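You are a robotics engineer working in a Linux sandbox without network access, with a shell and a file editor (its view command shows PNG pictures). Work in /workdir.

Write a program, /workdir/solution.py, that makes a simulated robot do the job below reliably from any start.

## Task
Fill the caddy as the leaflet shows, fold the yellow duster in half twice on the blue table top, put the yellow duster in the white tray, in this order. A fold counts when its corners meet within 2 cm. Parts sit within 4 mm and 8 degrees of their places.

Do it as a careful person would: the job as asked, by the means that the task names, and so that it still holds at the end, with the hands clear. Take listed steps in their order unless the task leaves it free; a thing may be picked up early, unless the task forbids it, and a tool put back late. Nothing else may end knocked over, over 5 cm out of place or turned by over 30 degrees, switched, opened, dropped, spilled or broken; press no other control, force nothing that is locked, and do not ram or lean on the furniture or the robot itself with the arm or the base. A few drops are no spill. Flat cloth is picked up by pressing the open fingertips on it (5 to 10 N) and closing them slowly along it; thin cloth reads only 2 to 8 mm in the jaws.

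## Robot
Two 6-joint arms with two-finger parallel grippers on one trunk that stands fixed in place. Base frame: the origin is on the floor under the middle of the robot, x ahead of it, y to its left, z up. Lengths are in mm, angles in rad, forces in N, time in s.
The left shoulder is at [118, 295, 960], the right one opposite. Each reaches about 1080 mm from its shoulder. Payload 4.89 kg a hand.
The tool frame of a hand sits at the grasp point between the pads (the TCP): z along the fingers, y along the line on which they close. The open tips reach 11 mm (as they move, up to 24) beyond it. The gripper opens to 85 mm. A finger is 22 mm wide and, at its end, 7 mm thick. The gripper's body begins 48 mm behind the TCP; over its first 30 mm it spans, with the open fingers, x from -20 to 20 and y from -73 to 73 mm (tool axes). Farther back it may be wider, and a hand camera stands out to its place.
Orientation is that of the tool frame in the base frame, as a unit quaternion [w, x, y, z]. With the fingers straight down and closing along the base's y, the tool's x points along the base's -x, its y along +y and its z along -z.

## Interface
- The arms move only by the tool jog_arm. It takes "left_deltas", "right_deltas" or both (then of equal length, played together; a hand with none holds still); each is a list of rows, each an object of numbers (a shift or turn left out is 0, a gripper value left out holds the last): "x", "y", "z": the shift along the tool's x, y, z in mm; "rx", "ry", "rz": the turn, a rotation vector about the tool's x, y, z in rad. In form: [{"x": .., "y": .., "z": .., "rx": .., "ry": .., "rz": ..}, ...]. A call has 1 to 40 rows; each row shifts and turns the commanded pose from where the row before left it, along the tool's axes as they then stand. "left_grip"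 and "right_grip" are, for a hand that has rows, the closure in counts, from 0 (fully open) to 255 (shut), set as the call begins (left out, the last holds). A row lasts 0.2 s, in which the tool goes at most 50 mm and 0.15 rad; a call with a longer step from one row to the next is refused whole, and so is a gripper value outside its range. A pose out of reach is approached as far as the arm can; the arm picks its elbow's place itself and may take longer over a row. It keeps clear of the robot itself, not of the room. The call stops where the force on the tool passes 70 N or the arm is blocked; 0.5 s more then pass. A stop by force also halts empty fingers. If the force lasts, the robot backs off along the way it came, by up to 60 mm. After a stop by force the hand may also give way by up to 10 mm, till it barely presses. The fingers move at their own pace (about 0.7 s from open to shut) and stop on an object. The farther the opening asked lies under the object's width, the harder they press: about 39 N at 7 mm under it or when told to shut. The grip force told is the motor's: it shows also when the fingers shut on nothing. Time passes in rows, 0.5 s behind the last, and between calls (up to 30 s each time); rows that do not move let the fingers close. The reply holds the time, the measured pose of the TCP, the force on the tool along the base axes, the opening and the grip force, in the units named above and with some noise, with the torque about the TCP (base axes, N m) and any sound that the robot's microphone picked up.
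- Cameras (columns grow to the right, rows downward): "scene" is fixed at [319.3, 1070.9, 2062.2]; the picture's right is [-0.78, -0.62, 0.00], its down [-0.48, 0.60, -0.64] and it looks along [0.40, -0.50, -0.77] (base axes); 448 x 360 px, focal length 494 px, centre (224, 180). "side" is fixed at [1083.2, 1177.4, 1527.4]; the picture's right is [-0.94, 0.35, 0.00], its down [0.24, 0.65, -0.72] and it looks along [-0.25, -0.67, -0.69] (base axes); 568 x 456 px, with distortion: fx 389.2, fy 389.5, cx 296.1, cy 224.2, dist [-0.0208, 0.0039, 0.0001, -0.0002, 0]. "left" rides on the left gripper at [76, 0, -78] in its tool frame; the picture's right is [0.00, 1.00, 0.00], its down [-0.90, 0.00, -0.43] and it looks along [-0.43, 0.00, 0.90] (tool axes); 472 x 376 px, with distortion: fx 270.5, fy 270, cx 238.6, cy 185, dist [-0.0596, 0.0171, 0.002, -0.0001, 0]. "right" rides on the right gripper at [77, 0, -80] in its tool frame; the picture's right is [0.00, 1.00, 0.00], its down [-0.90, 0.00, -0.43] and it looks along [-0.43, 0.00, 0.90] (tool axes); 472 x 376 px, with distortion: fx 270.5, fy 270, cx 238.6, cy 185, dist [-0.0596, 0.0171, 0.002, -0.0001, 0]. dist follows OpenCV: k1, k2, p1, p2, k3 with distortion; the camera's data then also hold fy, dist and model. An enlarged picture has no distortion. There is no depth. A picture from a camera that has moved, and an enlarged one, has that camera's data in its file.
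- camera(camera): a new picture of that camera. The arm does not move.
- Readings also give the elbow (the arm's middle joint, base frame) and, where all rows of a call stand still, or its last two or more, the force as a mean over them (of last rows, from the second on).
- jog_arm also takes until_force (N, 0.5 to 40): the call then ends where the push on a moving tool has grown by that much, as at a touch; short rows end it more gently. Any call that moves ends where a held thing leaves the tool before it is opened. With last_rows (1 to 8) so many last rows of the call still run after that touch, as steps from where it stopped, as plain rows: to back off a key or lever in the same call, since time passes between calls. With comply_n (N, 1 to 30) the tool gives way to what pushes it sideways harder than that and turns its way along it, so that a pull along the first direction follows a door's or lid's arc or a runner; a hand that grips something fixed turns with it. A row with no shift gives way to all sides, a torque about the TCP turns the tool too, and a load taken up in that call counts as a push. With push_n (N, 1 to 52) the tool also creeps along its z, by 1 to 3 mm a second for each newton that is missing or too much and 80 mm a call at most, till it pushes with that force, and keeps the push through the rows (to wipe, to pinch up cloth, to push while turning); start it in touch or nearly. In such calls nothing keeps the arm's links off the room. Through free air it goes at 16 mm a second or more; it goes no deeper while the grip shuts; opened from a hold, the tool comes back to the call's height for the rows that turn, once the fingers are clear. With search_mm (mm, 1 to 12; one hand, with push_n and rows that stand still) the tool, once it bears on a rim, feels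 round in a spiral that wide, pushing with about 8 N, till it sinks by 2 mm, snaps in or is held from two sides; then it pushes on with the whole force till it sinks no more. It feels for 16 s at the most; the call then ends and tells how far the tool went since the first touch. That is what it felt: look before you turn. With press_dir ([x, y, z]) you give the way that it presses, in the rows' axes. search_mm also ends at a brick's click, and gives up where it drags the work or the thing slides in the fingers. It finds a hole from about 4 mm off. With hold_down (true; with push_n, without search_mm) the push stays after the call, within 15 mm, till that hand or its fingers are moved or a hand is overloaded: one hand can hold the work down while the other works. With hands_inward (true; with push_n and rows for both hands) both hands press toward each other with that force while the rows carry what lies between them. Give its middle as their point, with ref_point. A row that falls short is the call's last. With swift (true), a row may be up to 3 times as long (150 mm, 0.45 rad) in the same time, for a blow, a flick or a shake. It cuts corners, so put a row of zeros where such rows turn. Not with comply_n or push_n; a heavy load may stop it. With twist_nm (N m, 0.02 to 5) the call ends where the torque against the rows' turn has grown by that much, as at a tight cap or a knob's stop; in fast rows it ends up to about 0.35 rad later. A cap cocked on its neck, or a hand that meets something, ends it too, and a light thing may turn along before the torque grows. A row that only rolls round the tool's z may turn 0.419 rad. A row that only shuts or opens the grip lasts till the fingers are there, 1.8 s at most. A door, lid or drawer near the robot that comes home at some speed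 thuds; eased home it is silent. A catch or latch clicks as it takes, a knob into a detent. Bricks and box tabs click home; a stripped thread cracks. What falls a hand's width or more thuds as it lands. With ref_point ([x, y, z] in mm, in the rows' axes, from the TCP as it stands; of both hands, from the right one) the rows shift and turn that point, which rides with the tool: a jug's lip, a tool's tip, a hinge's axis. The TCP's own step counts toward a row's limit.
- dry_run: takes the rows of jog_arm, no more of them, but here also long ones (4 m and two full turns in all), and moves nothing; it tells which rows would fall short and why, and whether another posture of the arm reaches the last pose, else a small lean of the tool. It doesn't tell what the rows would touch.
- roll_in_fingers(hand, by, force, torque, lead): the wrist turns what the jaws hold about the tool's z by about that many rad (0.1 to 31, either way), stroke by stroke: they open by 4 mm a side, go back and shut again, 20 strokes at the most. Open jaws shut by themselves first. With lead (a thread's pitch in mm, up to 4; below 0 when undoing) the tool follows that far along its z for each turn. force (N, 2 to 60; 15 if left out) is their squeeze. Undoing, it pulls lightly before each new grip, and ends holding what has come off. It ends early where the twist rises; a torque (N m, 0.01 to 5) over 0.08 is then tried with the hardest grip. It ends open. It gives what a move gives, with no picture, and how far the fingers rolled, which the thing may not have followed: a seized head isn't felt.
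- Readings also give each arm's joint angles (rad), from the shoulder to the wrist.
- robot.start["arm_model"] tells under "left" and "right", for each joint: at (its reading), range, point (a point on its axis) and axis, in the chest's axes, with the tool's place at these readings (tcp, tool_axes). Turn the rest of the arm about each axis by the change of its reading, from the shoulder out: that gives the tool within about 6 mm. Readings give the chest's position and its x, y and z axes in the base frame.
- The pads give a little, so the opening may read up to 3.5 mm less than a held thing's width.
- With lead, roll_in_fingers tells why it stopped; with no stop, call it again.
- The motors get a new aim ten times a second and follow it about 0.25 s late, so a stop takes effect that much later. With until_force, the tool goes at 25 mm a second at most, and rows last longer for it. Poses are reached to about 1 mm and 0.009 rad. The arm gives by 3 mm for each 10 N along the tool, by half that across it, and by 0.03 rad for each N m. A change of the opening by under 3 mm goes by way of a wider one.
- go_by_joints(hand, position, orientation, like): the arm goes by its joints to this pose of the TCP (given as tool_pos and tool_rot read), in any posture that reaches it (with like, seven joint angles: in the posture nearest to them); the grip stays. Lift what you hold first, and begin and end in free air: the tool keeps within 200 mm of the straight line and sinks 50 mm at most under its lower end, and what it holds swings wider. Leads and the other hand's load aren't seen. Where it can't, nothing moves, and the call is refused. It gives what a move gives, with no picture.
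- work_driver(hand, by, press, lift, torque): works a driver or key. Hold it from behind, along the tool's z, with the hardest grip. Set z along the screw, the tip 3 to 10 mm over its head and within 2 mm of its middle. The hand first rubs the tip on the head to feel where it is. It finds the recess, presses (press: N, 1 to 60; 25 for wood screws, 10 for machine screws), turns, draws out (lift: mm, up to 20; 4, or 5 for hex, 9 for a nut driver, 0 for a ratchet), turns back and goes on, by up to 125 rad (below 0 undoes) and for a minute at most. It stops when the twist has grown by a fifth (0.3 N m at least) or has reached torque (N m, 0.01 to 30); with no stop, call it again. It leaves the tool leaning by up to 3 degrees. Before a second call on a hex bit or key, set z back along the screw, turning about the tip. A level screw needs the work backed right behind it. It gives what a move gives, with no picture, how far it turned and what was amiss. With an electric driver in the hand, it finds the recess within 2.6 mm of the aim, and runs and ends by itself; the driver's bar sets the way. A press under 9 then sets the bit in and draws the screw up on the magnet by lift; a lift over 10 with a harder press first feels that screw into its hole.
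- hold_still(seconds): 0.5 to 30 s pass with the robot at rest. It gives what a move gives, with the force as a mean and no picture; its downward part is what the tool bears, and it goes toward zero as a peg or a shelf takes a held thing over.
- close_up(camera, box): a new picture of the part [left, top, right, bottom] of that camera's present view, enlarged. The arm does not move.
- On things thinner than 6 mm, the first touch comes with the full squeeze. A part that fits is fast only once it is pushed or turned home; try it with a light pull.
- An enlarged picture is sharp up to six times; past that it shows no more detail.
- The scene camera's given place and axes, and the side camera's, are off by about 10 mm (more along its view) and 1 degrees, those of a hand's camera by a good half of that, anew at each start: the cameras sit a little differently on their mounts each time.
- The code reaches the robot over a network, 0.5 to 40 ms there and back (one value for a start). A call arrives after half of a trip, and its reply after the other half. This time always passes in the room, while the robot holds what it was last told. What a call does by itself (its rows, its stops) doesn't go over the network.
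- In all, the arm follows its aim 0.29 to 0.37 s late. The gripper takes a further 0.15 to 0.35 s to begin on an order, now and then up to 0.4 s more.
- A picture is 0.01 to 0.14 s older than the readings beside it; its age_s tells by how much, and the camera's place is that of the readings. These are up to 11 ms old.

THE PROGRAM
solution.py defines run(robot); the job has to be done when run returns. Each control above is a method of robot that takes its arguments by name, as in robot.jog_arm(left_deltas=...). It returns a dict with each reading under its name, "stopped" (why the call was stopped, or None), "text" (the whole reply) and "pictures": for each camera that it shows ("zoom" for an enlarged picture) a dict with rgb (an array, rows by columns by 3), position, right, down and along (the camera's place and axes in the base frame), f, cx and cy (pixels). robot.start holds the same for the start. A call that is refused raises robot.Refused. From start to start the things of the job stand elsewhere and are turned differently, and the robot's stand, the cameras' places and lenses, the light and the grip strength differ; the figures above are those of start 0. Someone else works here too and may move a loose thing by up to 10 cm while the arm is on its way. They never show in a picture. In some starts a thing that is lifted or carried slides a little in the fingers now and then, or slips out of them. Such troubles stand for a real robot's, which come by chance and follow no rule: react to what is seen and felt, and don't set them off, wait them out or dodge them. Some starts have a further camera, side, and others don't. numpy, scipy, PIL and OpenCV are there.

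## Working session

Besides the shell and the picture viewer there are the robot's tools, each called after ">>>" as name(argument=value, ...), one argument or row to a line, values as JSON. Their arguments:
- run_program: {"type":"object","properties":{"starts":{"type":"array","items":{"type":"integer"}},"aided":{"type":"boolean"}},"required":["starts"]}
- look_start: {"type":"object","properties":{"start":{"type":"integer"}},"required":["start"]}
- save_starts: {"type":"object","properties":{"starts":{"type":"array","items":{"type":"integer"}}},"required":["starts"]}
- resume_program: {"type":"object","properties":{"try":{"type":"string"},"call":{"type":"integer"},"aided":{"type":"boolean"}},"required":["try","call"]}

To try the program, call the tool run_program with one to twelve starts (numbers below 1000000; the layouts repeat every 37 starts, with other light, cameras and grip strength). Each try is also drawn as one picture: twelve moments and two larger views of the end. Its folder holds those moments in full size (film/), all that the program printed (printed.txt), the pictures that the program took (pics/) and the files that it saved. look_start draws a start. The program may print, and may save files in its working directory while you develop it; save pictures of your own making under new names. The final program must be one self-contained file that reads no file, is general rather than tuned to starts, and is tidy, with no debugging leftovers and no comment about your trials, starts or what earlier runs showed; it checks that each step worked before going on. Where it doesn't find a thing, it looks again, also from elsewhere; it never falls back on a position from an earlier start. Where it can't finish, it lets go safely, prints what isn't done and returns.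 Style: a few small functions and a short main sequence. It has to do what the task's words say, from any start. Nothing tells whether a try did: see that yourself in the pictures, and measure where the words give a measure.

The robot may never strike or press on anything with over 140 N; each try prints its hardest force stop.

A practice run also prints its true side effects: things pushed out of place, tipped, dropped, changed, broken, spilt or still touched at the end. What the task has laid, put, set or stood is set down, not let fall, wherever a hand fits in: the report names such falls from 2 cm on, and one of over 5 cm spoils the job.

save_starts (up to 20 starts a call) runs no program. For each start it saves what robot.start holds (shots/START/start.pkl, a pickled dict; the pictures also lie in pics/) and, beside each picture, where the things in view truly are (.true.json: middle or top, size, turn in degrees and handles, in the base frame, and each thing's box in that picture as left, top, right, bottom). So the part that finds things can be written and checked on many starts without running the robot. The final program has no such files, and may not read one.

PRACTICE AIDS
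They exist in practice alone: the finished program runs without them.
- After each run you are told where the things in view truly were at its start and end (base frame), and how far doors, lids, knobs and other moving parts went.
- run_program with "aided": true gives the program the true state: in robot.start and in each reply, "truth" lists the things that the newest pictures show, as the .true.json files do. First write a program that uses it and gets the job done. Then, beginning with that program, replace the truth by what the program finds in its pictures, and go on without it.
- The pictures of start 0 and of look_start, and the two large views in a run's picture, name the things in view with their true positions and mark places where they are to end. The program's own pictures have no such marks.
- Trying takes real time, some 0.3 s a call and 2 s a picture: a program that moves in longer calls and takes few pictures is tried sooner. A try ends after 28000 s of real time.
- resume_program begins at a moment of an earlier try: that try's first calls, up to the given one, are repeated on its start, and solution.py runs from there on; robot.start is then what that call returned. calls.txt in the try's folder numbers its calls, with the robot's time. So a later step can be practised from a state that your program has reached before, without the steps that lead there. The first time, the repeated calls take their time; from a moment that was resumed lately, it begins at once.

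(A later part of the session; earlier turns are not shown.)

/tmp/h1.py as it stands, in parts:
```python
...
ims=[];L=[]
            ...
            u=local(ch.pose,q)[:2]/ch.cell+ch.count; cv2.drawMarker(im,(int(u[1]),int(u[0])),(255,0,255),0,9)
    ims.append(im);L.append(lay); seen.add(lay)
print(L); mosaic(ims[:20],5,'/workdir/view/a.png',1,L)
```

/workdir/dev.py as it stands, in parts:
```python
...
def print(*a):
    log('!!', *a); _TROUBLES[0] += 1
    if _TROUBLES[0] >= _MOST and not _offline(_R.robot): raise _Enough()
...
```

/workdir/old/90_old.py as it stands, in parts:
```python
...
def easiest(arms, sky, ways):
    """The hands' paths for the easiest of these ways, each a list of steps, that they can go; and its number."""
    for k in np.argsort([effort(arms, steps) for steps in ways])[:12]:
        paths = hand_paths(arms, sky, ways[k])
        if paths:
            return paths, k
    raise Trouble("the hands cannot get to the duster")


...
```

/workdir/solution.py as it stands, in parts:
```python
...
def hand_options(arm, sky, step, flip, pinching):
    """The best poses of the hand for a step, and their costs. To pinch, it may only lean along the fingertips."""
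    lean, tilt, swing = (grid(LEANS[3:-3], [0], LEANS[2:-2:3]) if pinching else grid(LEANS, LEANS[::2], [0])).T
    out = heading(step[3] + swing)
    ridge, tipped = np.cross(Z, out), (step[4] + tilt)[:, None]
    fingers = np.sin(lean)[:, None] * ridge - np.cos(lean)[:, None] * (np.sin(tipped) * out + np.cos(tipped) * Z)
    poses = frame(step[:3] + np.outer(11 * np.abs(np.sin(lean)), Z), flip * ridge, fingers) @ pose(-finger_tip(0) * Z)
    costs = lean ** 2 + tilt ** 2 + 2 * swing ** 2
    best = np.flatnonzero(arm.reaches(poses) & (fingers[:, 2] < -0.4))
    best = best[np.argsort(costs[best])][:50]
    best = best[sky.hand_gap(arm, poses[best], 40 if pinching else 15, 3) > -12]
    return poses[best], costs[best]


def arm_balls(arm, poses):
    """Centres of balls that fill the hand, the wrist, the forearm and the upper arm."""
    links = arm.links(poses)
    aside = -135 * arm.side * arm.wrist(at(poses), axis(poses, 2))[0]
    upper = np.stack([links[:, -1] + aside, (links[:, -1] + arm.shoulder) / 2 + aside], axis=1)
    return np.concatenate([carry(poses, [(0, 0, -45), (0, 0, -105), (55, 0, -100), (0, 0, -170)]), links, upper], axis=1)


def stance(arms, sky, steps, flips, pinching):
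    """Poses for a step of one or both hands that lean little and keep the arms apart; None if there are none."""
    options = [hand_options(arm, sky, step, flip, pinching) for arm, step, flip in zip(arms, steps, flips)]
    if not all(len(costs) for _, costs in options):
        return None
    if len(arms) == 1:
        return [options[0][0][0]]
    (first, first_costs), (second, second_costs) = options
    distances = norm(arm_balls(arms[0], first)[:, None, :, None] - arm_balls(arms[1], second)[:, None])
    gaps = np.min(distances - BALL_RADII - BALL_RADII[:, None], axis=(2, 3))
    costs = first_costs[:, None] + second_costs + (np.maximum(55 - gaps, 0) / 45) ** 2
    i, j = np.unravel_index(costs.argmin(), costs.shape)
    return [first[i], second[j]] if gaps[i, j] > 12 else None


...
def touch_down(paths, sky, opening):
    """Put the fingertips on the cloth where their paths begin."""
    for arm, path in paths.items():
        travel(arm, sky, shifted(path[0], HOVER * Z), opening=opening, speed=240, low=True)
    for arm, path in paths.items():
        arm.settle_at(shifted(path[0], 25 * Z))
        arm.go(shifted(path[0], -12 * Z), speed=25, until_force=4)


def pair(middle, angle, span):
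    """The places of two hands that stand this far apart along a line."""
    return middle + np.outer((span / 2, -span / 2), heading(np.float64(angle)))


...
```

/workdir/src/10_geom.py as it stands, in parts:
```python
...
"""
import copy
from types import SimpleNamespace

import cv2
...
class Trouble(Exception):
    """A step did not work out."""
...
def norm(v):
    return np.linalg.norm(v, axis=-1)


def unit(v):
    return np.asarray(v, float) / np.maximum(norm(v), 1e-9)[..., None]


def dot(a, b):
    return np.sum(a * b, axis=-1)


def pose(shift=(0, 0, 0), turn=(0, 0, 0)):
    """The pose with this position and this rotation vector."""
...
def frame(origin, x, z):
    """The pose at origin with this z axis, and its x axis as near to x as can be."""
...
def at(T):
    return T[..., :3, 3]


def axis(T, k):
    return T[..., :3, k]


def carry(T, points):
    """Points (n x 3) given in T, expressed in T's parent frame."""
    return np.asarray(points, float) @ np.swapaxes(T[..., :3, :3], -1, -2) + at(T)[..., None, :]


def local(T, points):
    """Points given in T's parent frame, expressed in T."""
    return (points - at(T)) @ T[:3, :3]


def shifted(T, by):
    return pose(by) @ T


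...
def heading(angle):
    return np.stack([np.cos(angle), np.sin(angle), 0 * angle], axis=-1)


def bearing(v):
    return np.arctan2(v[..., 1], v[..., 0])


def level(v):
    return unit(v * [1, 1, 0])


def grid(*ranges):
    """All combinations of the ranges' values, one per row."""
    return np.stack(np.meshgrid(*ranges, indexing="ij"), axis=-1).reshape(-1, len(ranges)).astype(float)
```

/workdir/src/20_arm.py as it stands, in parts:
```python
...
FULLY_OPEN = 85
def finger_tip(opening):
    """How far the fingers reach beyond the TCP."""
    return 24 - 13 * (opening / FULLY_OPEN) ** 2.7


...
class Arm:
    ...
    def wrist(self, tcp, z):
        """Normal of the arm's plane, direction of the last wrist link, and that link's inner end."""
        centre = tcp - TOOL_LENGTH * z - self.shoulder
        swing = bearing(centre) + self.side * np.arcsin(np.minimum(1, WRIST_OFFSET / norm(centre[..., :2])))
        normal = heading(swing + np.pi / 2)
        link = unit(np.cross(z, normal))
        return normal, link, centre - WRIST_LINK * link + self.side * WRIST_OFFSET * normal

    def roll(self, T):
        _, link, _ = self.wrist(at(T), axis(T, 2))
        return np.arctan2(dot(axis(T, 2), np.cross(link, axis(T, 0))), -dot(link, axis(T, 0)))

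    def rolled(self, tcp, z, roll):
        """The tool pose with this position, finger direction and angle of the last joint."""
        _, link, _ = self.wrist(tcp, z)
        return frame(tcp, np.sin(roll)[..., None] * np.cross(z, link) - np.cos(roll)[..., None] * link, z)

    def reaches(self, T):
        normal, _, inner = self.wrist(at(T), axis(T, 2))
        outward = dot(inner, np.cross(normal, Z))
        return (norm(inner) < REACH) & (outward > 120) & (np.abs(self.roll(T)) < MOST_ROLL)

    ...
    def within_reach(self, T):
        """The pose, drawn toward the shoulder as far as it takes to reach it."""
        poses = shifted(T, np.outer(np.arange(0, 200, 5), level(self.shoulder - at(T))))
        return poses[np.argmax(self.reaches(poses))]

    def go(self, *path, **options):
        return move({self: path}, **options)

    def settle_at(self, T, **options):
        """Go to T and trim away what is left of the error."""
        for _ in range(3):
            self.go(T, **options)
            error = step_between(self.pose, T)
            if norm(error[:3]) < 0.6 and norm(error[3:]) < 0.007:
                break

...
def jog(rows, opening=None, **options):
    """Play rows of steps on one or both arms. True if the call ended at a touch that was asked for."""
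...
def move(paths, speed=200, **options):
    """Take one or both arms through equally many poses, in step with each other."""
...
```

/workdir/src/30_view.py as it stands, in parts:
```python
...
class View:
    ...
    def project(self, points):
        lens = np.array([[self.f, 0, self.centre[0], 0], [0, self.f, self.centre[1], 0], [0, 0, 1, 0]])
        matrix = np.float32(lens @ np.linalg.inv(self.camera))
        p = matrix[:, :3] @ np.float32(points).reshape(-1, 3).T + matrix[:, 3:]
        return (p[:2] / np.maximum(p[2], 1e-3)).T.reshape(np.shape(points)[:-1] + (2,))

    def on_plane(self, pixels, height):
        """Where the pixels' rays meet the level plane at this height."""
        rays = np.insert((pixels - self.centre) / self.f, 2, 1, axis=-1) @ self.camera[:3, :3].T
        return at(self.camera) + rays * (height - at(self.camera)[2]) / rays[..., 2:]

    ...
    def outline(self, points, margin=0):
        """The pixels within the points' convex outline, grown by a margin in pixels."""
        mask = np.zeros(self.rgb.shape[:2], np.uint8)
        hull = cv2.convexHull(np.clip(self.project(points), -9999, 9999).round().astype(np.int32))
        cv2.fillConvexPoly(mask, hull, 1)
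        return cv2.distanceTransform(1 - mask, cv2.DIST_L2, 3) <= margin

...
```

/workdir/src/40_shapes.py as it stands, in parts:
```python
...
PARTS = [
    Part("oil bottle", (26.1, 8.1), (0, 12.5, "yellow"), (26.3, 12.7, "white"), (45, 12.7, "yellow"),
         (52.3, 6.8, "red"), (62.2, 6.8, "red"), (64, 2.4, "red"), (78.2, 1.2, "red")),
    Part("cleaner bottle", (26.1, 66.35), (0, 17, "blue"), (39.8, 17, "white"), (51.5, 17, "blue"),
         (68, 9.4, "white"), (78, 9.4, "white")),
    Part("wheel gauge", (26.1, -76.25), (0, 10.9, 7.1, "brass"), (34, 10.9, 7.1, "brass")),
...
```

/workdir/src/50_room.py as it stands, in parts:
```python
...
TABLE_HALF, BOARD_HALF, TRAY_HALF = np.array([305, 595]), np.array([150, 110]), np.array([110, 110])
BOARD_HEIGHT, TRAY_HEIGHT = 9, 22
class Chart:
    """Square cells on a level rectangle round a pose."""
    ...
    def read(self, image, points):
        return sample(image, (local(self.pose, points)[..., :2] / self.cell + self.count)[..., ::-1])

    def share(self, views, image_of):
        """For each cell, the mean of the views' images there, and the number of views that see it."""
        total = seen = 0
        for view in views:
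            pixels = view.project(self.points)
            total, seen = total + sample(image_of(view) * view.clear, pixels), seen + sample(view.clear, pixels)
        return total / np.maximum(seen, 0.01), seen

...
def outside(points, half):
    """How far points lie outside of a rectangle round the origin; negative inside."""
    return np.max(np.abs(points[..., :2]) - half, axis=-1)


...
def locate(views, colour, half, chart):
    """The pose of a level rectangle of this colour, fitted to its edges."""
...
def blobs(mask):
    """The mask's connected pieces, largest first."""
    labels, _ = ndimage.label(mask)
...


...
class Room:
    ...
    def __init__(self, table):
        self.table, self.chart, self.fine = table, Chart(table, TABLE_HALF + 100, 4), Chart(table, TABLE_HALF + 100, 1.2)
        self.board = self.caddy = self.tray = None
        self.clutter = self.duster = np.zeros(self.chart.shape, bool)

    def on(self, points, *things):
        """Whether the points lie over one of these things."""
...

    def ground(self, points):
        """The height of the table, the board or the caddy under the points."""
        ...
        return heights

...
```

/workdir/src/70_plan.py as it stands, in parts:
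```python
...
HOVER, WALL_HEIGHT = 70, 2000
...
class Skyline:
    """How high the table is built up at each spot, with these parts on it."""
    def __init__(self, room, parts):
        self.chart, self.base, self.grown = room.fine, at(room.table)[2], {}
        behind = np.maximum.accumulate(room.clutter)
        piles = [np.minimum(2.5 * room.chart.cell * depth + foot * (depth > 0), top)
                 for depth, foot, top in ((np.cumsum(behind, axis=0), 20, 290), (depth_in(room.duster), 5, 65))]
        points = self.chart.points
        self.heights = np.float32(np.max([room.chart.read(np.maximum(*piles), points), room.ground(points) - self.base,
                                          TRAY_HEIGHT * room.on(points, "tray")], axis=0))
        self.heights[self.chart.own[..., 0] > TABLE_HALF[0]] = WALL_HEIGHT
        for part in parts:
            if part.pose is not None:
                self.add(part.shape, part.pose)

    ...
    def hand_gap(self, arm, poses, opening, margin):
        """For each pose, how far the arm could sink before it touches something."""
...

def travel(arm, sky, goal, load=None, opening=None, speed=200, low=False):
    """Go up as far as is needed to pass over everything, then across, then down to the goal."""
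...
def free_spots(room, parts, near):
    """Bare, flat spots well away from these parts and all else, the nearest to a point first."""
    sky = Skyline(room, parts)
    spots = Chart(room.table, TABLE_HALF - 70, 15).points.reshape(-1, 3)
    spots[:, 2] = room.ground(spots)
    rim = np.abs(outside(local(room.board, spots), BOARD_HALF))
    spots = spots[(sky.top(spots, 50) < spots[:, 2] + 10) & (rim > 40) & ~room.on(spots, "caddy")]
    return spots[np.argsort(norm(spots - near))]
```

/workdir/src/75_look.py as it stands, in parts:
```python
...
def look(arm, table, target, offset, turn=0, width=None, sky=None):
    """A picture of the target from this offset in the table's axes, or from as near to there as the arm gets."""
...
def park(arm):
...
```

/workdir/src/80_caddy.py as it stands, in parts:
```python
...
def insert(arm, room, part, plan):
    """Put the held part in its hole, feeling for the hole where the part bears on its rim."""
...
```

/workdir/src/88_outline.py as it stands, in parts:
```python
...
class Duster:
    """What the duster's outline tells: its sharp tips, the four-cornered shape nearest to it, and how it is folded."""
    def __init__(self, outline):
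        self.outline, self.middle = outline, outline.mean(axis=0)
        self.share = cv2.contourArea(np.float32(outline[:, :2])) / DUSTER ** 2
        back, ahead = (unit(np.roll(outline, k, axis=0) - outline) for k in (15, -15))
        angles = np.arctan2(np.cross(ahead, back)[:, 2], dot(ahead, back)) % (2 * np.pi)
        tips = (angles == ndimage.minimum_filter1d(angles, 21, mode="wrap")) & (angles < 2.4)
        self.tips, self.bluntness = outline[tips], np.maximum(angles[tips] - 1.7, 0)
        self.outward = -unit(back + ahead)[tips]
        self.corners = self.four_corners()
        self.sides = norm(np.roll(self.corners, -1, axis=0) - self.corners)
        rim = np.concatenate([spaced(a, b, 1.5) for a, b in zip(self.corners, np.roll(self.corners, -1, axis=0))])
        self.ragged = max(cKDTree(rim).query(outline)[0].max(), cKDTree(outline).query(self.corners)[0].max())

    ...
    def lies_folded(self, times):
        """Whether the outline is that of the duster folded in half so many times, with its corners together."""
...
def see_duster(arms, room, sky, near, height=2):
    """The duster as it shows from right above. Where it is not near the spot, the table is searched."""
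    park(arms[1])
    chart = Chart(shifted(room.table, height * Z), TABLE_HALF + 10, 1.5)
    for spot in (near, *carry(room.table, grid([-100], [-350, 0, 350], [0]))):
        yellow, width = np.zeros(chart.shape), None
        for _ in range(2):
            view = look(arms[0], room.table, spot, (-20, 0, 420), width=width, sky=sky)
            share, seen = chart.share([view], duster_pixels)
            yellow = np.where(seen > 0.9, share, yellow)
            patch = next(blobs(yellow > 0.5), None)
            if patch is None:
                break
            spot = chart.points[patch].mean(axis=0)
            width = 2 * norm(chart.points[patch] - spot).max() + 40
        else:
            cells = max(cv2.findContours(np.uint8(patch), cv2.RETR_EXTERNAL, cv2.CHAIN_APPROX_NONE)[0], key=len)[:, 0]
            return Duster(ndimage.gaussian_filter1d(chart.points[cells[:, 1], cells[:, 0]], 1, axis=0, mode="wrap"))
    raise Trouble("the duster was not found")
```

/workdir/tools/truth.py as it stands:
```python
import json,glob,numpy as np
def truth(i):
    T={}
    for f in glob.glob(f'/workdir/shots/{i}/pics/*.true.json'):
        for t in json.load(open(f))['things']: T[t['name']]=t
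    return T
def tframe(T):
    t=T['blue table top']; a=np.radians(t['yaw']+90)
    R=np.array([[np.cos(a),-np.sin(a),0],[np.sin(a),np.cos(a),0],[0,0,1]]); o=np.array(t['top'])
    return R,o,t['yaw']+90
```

View /workdir/view/a.png

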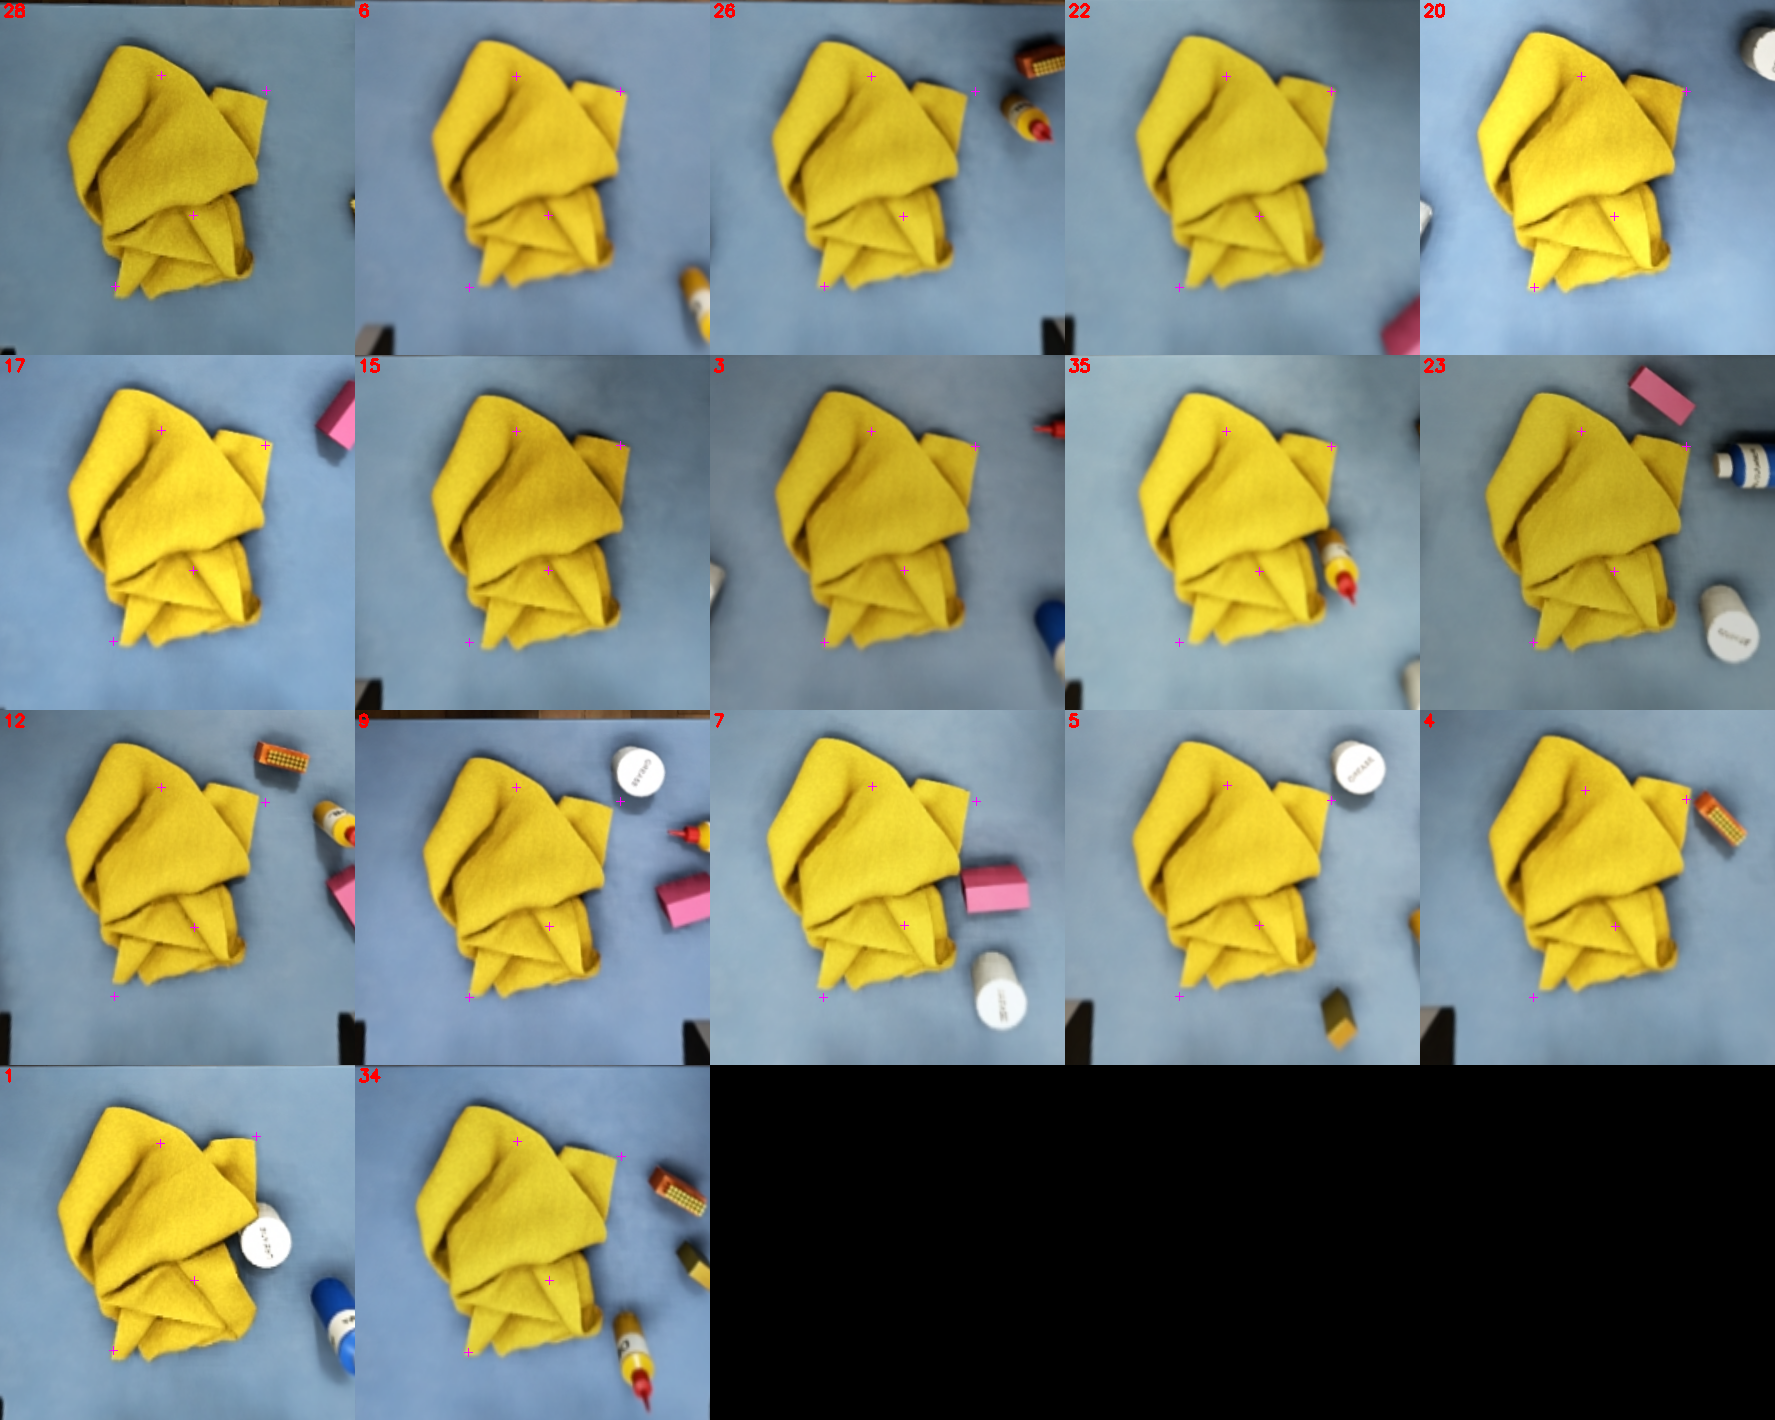

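```bash
cd /workdir; python3 - <<'E'
import re
s=open('src/88_outline.py').read()
s=s.replace('''        back, ahead = (unit(np.roll(outline, k, axis=0) - outline) for k in (15, -15))
        angles = np.arctan2(np.cross(ahead, back)[:, 2], dot(ahead, back)) % (2 * np.pi)
        tips = (angles == ndimage.minimum_filter1d(angles, 21, mode="wrap")) & (angles < 2.4)
        self.tips, self.bluntness = outline[tips], np.maximum(angles[tips] - 1.7, 0)
        self.outward = -unit(back + ahead)[tips]
''','''        back, ahead = (np.array([unit(np.roll(outline, way * k, axis=0) - outline) for k in (6, 18)]) for way in (1, -1))
        angles = np.arctan2(np.cross(ahead, back)[..., 2], dot(ahead, back)) % (2 * np.pi)
        blunt = (0.7, 0.3) @ angles
        tips = (blunt == ndimage.minimum_filter1d(blunt, 31, mode="wrap")) & (blunt < 2.6)
        self.tips, self.bluntness = outline[tips], np.maximum(blunt[tips] - 1.8, 0)
        self.outward = -unit(back[1] + ahead[1])[tips]
''').replace("TABLE_HALF + 10, 1.5)","TABLE_HALF + 10, 1)")
open('src/88_outline.py','w').write(s)
s=open('/tmp/h1.py').read()
s=s.replace("    ims.append(im)","""    chart=Chart(shifted(tab,2*Z),TABLE_HALF+10,1); share,sn=chart.share([v],duster_pixels); patch=next(blobs(share>0.5))
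    cells=max(cv2.findContours(np.uint8(patch),cv2.RETR_EXTERNAL,cv2.CHAIN_APPROX_NONE)[0],key=len)[:,0]
    D=Duster(ndimage.gaussian_filter1d(chart.points[cells[:,1],cells[:,0]],1,axis=0,mode='wrap'))
    for q,b in zip(v.on_plane(v.project(D.tips),c[2]),D.bluntness):
        u=local(ch.pose,q)[:2]/ch.cell+ch.count; cv2.putText(im,'%.2f'%b,(int(u[1]),int(u[0])),0,0.45,(0,0,255) if b<0.25 else (255,255,255))
    ims.append(im)""").replace("ims[:20],5,'/workdir/view/a.png',1,L","ims[:12],4,'/workdir/view/a.png',1,L")
open('/tmp/h1.py','w').write(s)
E
python3 /tmp/h1.py
```

```text
[28, 6, 26, 22, 20, 17, 15, 3, 35, 23, 12, 9, 7, 5, 4, 1, 34]
```

View /workdir/view/a.png

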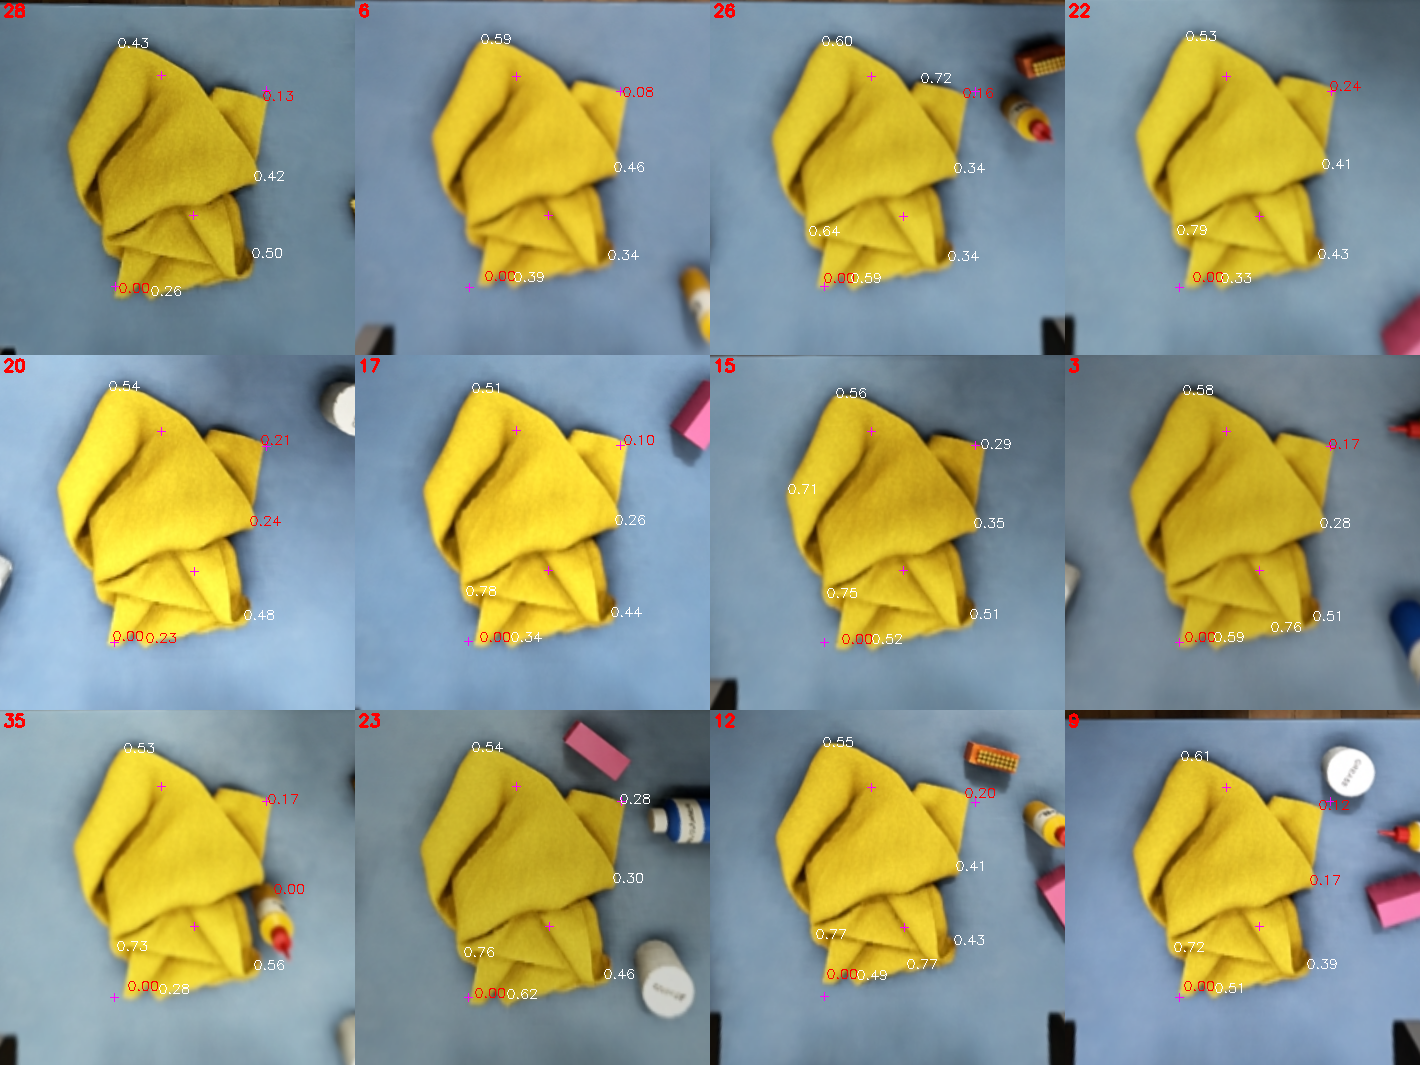

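```bash
cd /workdir; cat > src/85_hands.py <<'E'


# ---------------------------------------------------------------- hands on cloth
# A step of a hand is x, y, z of its fingertips, the bearing along which it closes, and how far its palm tips that way.
# A way is a list of steps for one or two hands, of which the first is on the cloth.

LEANS = np.radians(np.arange(-60, 61, 7.5))
BALL_RADII = np.r_[50, 55, 50, 50, np.full(14, 55), 105, 85]


def wrapped(angle):
    return (angle + np.pi) % (2 * np.pi) - np.pi


def steps_at(points, bearings, tilts=0):
    return np.c_[points, bearings + np.zeros(len(points)), tilts + np.zeros(len(points))]


def grips(room, points, directions):
    """Steps with the fingertips on whatever lies under the points, closing along these directions."""
    return steps_at(np.c_[points[:, :2], room.ground(points)], bearing(directions))


def pair(middle, angle, span):
    """The places of two hands that stand this far apart along a line."""
    return middle + np.outer((span / 2, -span / 2), heading(np.float64(angle)))


def hand_options(arm, sky, step, flip, pinching):
    """The best poses of the hand for a step, and their costs. To pinch, it may only lean along the fingertips."""
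    lean, tilt = (grid(LEANS[3:-3], [0]) if pinching else grid(LEANS, LEANS[::2])).T
    out = heading(step[3])
    ridge, tipped = np.cross(Z, out), (step[4] + tilt)[:, None]
    fingers = np.sin(lean)[:, None] * ridge - np.cos(lean)[:, None] * (np.sin(tipped) * out + np.cos(tipped) * Z)
    poses = frame(step[:3] + np.outer(11 * np.abs(np.sin(lean)), Z), flip * ridge, fingers) @ pose(-finger_tip(0) * Z)
    costs = lean ** 2 + tilt ** 2
    best = np.flatnonzero(arm.reaches(poses) & (fingers[:, 2] < -0.4))
    best = best[np.argsort(costs[best])][:50]
    best = best[sky.hand_gap(arm, poses[best], 40 if pinching else 15, 3) > -12]
    return poses[best], costs[best]


def arm_balls(arm, poses):
    """Centres of balls that fill the hand, the wrist, the forearm and the upper arm."""
    links = arm.links(poses)
    aside = -135 * arm.side * arm.wrist(at(poses), axis(poses, 2))[0]
    upper = np.stack([links[:, -1] + aside, (links[:, -1] + arm.shoulder) / 2 + aside], axis=1)
    return np.concatenate([carry(poses, [(0, 0, -45), (0, 0, -105), (55, 0, -100), (0, 0, -170)]), links, upper], axis=1)


def stance(arms, sky, steps, flips, pinching):
    """Poses for a step of one or both hands that lean little and keep the arms apart; None if there are none."""
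    options = [hand_options(arm, sky, step, flip, pinching) for arm, step, flip in zip(arms, steps, flips)]
    if not all(len(costs) for _, costs in options):
        return None
    if len(arms) == 1:
        return [options[0][0][0]]
    (first, first_costs), (second, second_costs) = options
    distances = norm(arm_balls(arms[0], first)[:, None, :, None] - arm_balls(arms[1], second)[:, None])
    gaps = np.min(distances - BALL_RADII - BALL_RADII[:, None], axis=(2, 3))
    costs = first_costs[:, None] + second_costs + (np.maximum(55 - gaps, 0) / 45) ** 2
    i, j = np.unravel_index(costs.argmin(), costs.shape)
    return [first[i], second[j]] if gaps[i, j] > 12 else None


def hand_paths(arms, sky, way):
    """Each hand's poses along the way; None if one of its steps cannot be taken."""
    way, poses = np.array(way), {}
    upright = frame(way[..., :3], heading(way[..., 3] + np.pi / 2), -Z)
    rolls = [np.unwrap(arm.roll(upright[:, k])) for k, arm in enumerate(arms)]
    flips = [np.sign(np.cos((roll.max() + roll.min()) / 2)) for roll in rolls]
    for k in np.roll(range(len(way)), 1):
        poses[k] = stance(arms, sky, way[k], flips, k == 0)
        if poses[k] is None:
            return None
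    return dict(zip(arms, np.swapaxes([poses[k] for k in range(len(way))], 0, 1)))


def strain(arm, points):
    """Grows with the lean that the hand needs to get to the points; infinite where it plainly cannot."""
    distance = norm((points - arm.shoulder)[..., :2])
    return np.where(distance < 1070, (np.maximum(distance - 880, 0) / 100) ** 2, np.inf)


def effort(arms, way):
    """How far the hands must stretch on this way, and how much the arms cross."""
    points = np.array(way)[..., :3]
    crossing = unit(points[:, 0] - points[:, -1]) @ unit(arms[-1].shoulder - arms[0].shoulder)
    return sum(strain(arm, points[:, k]).max() for k, arm in enumerate(arms)) + 8 * max(crossing.max() - 0.2, 0)


def easiest(sky, choices):
    """Of choices of a cost, arms and a way: the hands' paths for the best way that they can go, and that way."""
    costs = np.array([cost + effort(arms, way) for cost, arms, way in choices])
    for k in np.argsort(costs)[:min(60, np.isfinite(costs).sum())]:
        _, arms, way = choices[k]
        paths = hand_paths(arms, sky, way)
        if paths:
            return paths, np.array(way)
    raise Trouble("the hands cannot get to the duster")


def follow(paths, first, last=None, **options):
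    return move({arm: path[first:last] for arm, path in paths.items()}, **options)


def touch_down(paths, sky, opening):
    """Put the fingertips on the cloth where their paths begin."""
    for arm, path in paths.items():
        travel(arm, sky, shifted(path[0], HOVER * Z), opening=opening, speed=240, low=True)
    for arm, path in paths.items():
        arm.settle_at(shifted(path[0], 30 * Z))
        arm.go(shifted(path[0], -12 * Z), speed=25, until_force=4)


def pinch(paths, sky, opening, thinnest=1):
    """Press the open fingertips on the cloth and close them along it."""
    touch_down(paths, sky, opening)
    jog({arm: [np.zeros(6)] * 5 for arm in paths}, opening=0, push_n=7)
    if min(arm.opening for arm in paths) < thinnest:
        jog({arm: [np.zeros(6)] * 5 for arm in paths}, opening=opening, push_n=4)
        let_loose(paths, opening)
        raise Trouble("the fingers missed the duster")


def draw_out(paths, k):
    """Part the two hands as their step k says, but only till the cloth is taut; they then keep that span."""
    if follow(paths, k, k + 1, speed=20, until_force=2.5):
        first, second = paths
        short = norm(at(paths[first][k]) - at(paths[second][k])) - norm(at(first.pose) - at(second.pose))
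        inward = (short / 2 + 12) * unit(at(paths[second]) - at(paths[first]))
        paths[first], paths[second] = shifted(paths[first], inward), shifted(paths[second], -inward)
    follow(paths, k, k + 1)


def let_loose(arms, opening, backward=False):
    """Open the hands and take them off the cloth: straight up or, from under a layer, first backward."""
    jog({arm: [np.zeros(6)] for arm in arms}, opening=opening)
    move({arm: [shifted(arm.pose, -45 * (axis(arm.pose, 2) if backward else -Z))] for arm in arms}, speed=60)
    move({arm: [shifted(arm.pose, 50 * Z + 15 * level(arm.shoulder - at(arm.pose)))] for arm in arms}, speed=150)
E
cat > src/87_lanes.py <<'E'


# ---------------------------------------------------------------- where to lay cloth
# A lane is a pose on the table along whose x axis the hands draw the cloth that trails behind them.
# A profile lists for each step the x and z in the lane, and how far the palms tip forward.

DUSTER = 328
TENT_SPAN, TENT_LENGTH = 400, 215
TENT_PROFILE = np.array([(-290, 255, 0), (-290, 235, 0), (-220, 190, 0), (-108, 100, 0), (0, 10, 0)])


def over_the_edge(length, end):
    """The profile that lets cloth of this length hang free in front of the table and draws it over the edge."""
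    return [(-55, length + 40, 0), (-55, 50, 0), (10, 38, 0.3), (end / 2, 25, 0.5), (end, 12, 0.6)]


def obstacles(room):
    """For each cell of the room's chart, how bad it is for the duster to lie there."""
    points = room.chart.points
    bad = 2 * room.on(points, "board") + 3 * room.on(points, "tray") + 4 * ~room.on(points, "table")
    return ndimage.gaussian_filter(bad + 10.0 * (room.on(points, "caddy") | room.clutter), 3)


def find_bay(room):
    """The lane from the table's front edge, near the board, in which the open duster finds room."""
    patch = grid(np.linspace(30, DUSTER + 20, 12), np.linspace(-1, 1, 61) * (DUSTER / 2 + 10), [0])
    poses = room.table @ pose(grid([-TABLE_HALF[0]], np.arange(-400, 400, 4), [0]))
    costs = room.chart.read(obstacles(room), carry(poses, patch)).mean(axis=1) + norm(at(poses) - at(room.board)) / 2000
    return poses[costs.argmin()]


def tent_lanes(arms, room):
    """For each direction, the best lane for the duster hanging from a diagonal: cost, lane, and the first hand's side."""
    along, across = grid(np.linspace(0, 1, 7), np.linspace(-1, 1, 7)).T
    cloth = np.c_[20 - (TENT_LENGTH + 20) * along, (TENT_SPAN / 2 + 30) * (1 - along) * across, 0 * along]
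    spots = Chart(room.table, TABLE_HALF, 8).points.reshape(-1, 3)
    spots, bad = spots[norm(spots - at(room.bay)) < 400], obstacles(room)
    for angle in np.radians(np.arange(0, 360, 15)):
        poses = pose(spots, (bearing(axis(room.table, 0)) + angle) * Z)
        cover = 40 * room.chart.read(bad, carry(poses, cloth)).mean(axis=1)
        cover += 40 * room.chart.read(bad > 8, carry(poses, cloth - 75 * X)).mean(axis=1)
        for side in (1, -1):
            stops = [grid(TENT_PROFILE[[0, -1], 0], [y * TENT_SPAN / 2], [0]) for y in (side, -side)]
            best = np.argmin(cover + sum(strain(arm, carry(poses, own)).max(axis=1) for arm, own in zip(arms, stops)))
            yield cover[best], poses[best], side


def laying(start, span, lane, side, profile):
    """The way on which two hands lift the cloth, part to this span, turn square to the lane and follow the profile."""
    middle, line = start[:, :3].mean(axis=0), bearing(start[0, :3] - start[1, :3])
    turn = wrapped(bearing(side * axis(lane, 1)) - line)
    stops = carry(lane, np.insert(np.array(profile)[:, :2], 1, 0, axis=1))
    top = np.r_[middle[:2], stops[0, 2]]
    way = [start + (0, 0, rise, 0, 0) for rise in (0, 60, top[2] - middle[2])]
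    way += [steps_at(pair(top + t * (stops[0] - top), line + t * turn, span), start[:, 3] + t * turn) for t in (0, 0.5)]
    forward = heading(start[:, 3] + turn) @ axis(lane, 0)
    return way + [steps_at(pair(stop, line + turn, span), start[:, 3] + turn, tilt * forward)
                  for stop, (_, _, tilt) in zip(stops, profile)]
E
sed -i '/^DUSTER = 328$/,+2d' src/88_outline.py; head -12 src/88_outline.py
cat > src/90_duster.py <<'E'


# ---------------------------------------------------------------- spreading, folding and putting away the duster

INSET = 23


def trail(arm, room, aside=0):
    """Let what one hand holds hang free, and lay it out behind the hand in the bay."""
    upright = arm.rolled(at(room.bay), -Z, np.clip(arm.roll(arm.pose), -2.5, 2.5))
    stops = carry(room.bay, [(110, aside, 470), (35, aside, 440), (120, aside, 260), (290, aside, 36)])
    arm.go(shifted(arm.pose, 60 * Z), *[arm.within_reach(shifted(upright, stop - at(upright))) for stop in stops], speed=130)
    let_loose([arm], 40)


def put_down(arms, room):
    """After a mishap, lay what is still held on the table, with one hand."""
    holding = [arm for arm in arms if 0.8 < arm.opening < 10]
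    for arm in arms:
        if arm not in holding[:1]:
            let_loose([arm], 40)
            park(arm)
    if holding:
        trail(holding[0], room)


def fetch(arm, room, sky, duster, costs, aside=0):
    """Take the duster by the tip that costs least, and lay it in the bay."""
    starts = grips(room, duster.tips - 18 * duster.outward, duster.outward)
    paths, _ = easiest(sky, [(cost, [arm], [start[None]]) for cost, start in zip(costs, starts)])
    pinch(paths, sky, 40)
    trail(arm, room, aside)


def tent_choices(arms, room, duster):
    """Ways to take the duster by two far tips and lay it out as a triangle, with its bulk trailing."""
    lanes = sorted(tent_lanes(arms, room), key=lambda lane: lane[0])[:24]
    for ends in map(list, permutations(range(len(duster.tips)), 2)):
        a, b = tips = duster.tips[ends]
        start = grips(room, tips - 18 * duster.outward[ends], duster.outward[ends])
        for cost, lane, side in lanes:
            if norm(a - b) > 130 and side * np.cross(a - b, duster.middle - b)[2] > 0:
                cost += 12 * duster.bluntness[ends].sum() - norm(a - b) / 20
                yield cost, arms, laying(start, TENT_SPAN, lane, side, TENT_PROFILE)


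def sheet_choices(arms, room, duster, bite):
    """Ways to take the duster by the two ends of an edge and draw it onto the table, best with that edge turned back."""
    for ends in map(list, permutations(range(len(duster.tips)), 2)):
        a, b = tips = duster.tips[ends]
        line = level(a - b)
        out = np.cross(Z, line) * np.sign(np.cross(Z, line) @ (a - duster.middle))
        bulge = np.max((duster.outline - a) @ out)
        start = grips(room, tips - np.outer((INSET, -INSET), line) - (bite - 20) * out, out)
        cost = 4 * duster.bluntness[ends].sum() + bulge / 8 + max(abs(norm(a - b) - DUSTER + 10) - 15, 0) / 15
        for end in (DUSTER - 5, 240, 200, 175, 155, 140) if 130 < norm(a - b) < DUSTER + 35 else ():
            way = laying(start, DUSTER - 2 * INSET, room.bay, arms[0].side, over_the_edge(DUSTER - 38, end))
            yield cost + 3 * (way[-1][0, 4] > 0) + (DUSTER - end) / 30, arms, way


def slide(arm, room, sky, first, last):
    """Press on the duster in the bay, and slide it in from one x to another."""
    way = [grips(room, carry(room.bay, [(x, 0, 0)]), axis(room.bay, 1)) for x in (first, last)]
    paths, _ = easiest(sky, [(0, [arm], way)])
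    touch_down(paths, sky, FULLY_OPEN)
    arm.go(shifted(paths[arm][1], at(arm.pose) - at(paths[arm][0])), speed=60, push_n=5)
    let_loose([arm], FULLY_OPEN)


def spread_out(arms, room, sky, duster, folded):
    """Get the duster one step nearer to lying flat. One that was folded amiss is taken by its top layer."""
    as_sheet = folded or duster.share > 0.36
    choices = sheet_choices(arms, room, duster, 55 if folded else 38) if as_sheet else tent_choices(arms, room, duster)
    try:
        paths, way = easiest(sky, list(choices))
    except Trouble:
        return fetch(arms[0], room, sky, duster, duster.bluntness)
    pinch(paths, sky, 40)
    follow(paths, 1, 3, speed=150)
    draw_out(paths, 3)
    follow(paths, 4, speed=120)
    let_loose(arms, 40)
    end = local(room.bay, way[-1, 0, :3])[0]
    if as_sheet and end < DUSTER - 20:
        park(arms[1])
        slide(arms[0], room, sky, end - 25, DUSTER - 30)


def fold(arms, room, sky, duster):
    """Lift the duster by the line on which it is to be folded, and draw it, hanging in half, onto the table."""
    choices = []
    for corners in (np.roll(duster.corners, k, axis=0) for k in range(4)):
        a, b = corners[:2].mean(axis=0), corners[2:].mean(axis=0)
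        across = (norm(corners[0] - corners[1]) + norm(corners[2] - corners[3])) / 2
        start = grips(room, np.array([a, b]) + np.outer((INSET, -INSET), unit(b - a)), np.cross(Z, b - a))
        for end in (180, 160, 150, 142) if across > 0.8 * DUSTER else ():
            way = laying(start, norm(b - a) - 2 * INSET - 3, room.bay, arms[0].side, over_the_edge(DUSTER / 2 - 15, end))
            choices.append((abs(across - DUSTER) / 5 - end / 40, arms, way))
    paths, _ = easiest(sky, choices)
    pinch(paths, sky, 70, 1 if duster.share > 0.7 else 3)
    follow(paths, 1, 7, speed=130)
    follow(paths, 7, speed=100)
    let_loose(arms, 22, backward=True)


def find_tray(arm, room, sky):
    view = look(arm, room.table, at(room.tray), (-60, 0, 450), sky=sky)
    room.tray = locate([view], "white", TRAY_HALF, Chart(room.tray, (260, 260), 4))


def put_in_tray(arms, room, duster, closed_side):
    """Take the folded duster by the middle of its closed side and draw it over the tray's rim; returns that side's way."""
    sky = Skyline(room, PARTS)
    middles = (duster.corners + np.roll(duster.corners, 1, axis=0)) / 2
    k = np.argmax(middles @ closed_side)
    out = level(middles[k] - middles[k - 2])
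    start, choices = grips(room, middles[k:k + 1] - 19 * out, out) + (0, 0, 0, 0, 0.14), []
    for lane in room.tray @ pose((4 - TRAY_HEIGHT) * Z, np.outer(np.arange(4) * np.pi / 2, Z)):
        turn = wrapped(bearing(axis(lane, 0)) - bearing(out))
        down = [steps_at(carry(lane, [(x, 0, z)]), bearing(out) + turn, tilt)
                for x, z, tilt in ((-180, 187, 0), (-175, 140, 0), (-95, 107, 0.07), (-16, 68, 0.14), (52, 12, 0.2))]
        way = [start, start + (0, 0, 60, 0, 0), start + (0, 0, 170, 0, 0), *down]
        choices += [(0.3 * abs(turn) + cost, [arm], way) for cost, arm in enumerate(arms)]
    paths, way = easiest(sky, choices)
    if arms[0] not in paths:
        park(arms[0])
    pinch(paths, sky, 48, 3)
    follow(paths, 1, 4, speed=130)
    follow(paths, 4, speed=100)
    let_loose(paths, 22, backward=True)
    return heading(way[-1, 0, 3])


def in_the_tray(room, duster):
    return outside(local(room.tray, duster.outline), TRAY_HALF).max() < -3


def fold_and_put_away(arms, room):
    """Look at the duster, take the step that its shape calls for, and so on till it lies folded in the tray."""
    room.duster[:], room.bay = False, find_bay(room)
    near, made, closed_side = carry(room.bay, [DUSTER / 2 * X])[0], 0, None
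    for _ in range(18):
        sky = Skyline(room, PARTS)
        try:
            duster = see_duster(arms, room, sky, near, 2 + 3 * made)
            folds = max((times for times in range(made + 1) if duster.lies_folded(times)), default=None)
            near, folded, made = carry(room.bay, [DUSTER / 2 * X])[0], made > 0 and duster.ragged < 60, folds or 0
            if folds is None:
                spread_out(arms, room, sky, duster, folded)
            elif folds < 2:
                fold(arms, room, sky, duster)
                made, closed_side = folds + 1, axis(room.bay, 0)
            else:
                find_tray(arms[0], room, sky)
                if in_the_tray(room, duster):
                    return
                closed_side, near = put_in_tray(arms, room, duster, closed_side), at(room.tray)
        except Trouble as trouble:
            print(trouble)
            put_down(arms, room)
    print("the duster does not lie folded twice in the tray")
E
python3 - <<'E'
s=open('/workdir/src/10_geom.py').read()
s=s.replace("import copy\nfrom types","import copy\nfrom itertools import permutations\nfrom types")
open('/workdir/src/10_geom.py','w').write(s)
s=open('/workdir/src/50_room.py').read()
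s=s.replace("self.board = self.caddy = self.tray = None","self.board = self.caddy = self.tray = self.bay = None")
open('/workdir/src/50_room.py','w').write(s)
s=open('/workdir/src/70_plan.py').read()
s=s.replace('''        self.heights = np.float32(np.max([room.chart.read(np.maximum(*piles), points), room.ground(points) - self.base,
                                          TRAY_HEIGHT * room.on(points, "tray")], axis=0))
''','''        rim = TRAY_HEIGHT * (np.abs(outside(local(room.tray, points), TRAY_HALF) + 3) < 4)
        self.heights = np.float32(np.max([room.chart.read(np.maximum(*piles), points), room.ground(points) - self.base, rim], axis=0))
''').replace('~room.on(spots, "caddy")]','~room.on(spots, "caddy", "tray")]')
open('/workdir/src/70_plan.py','w').write(s)
E
```

```text
# ---------------------------------------------------------------- seeing the duster

class Duster:
    """What the duster's outline tells: its sharp tips, the four-cornered shape nearest to it, and how it is folded."""

    def __init__(self, outline):
        self.outline, self.middle = outline, outline.mean(axis=0)
        self.share = cv2.contourArea(np.float32(outline[:, :2])) / DUSTER ** 2
        back, ahead = (np.array([unit(np.roll(outline, way * k, axis=0) - outline) for k in (6, 18)]) for way in (1, -1))
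        angles = np.arctan2(np.cross(ahead, back)[..., 2], dot(ahead, back)) % (2 * np.pi)
```

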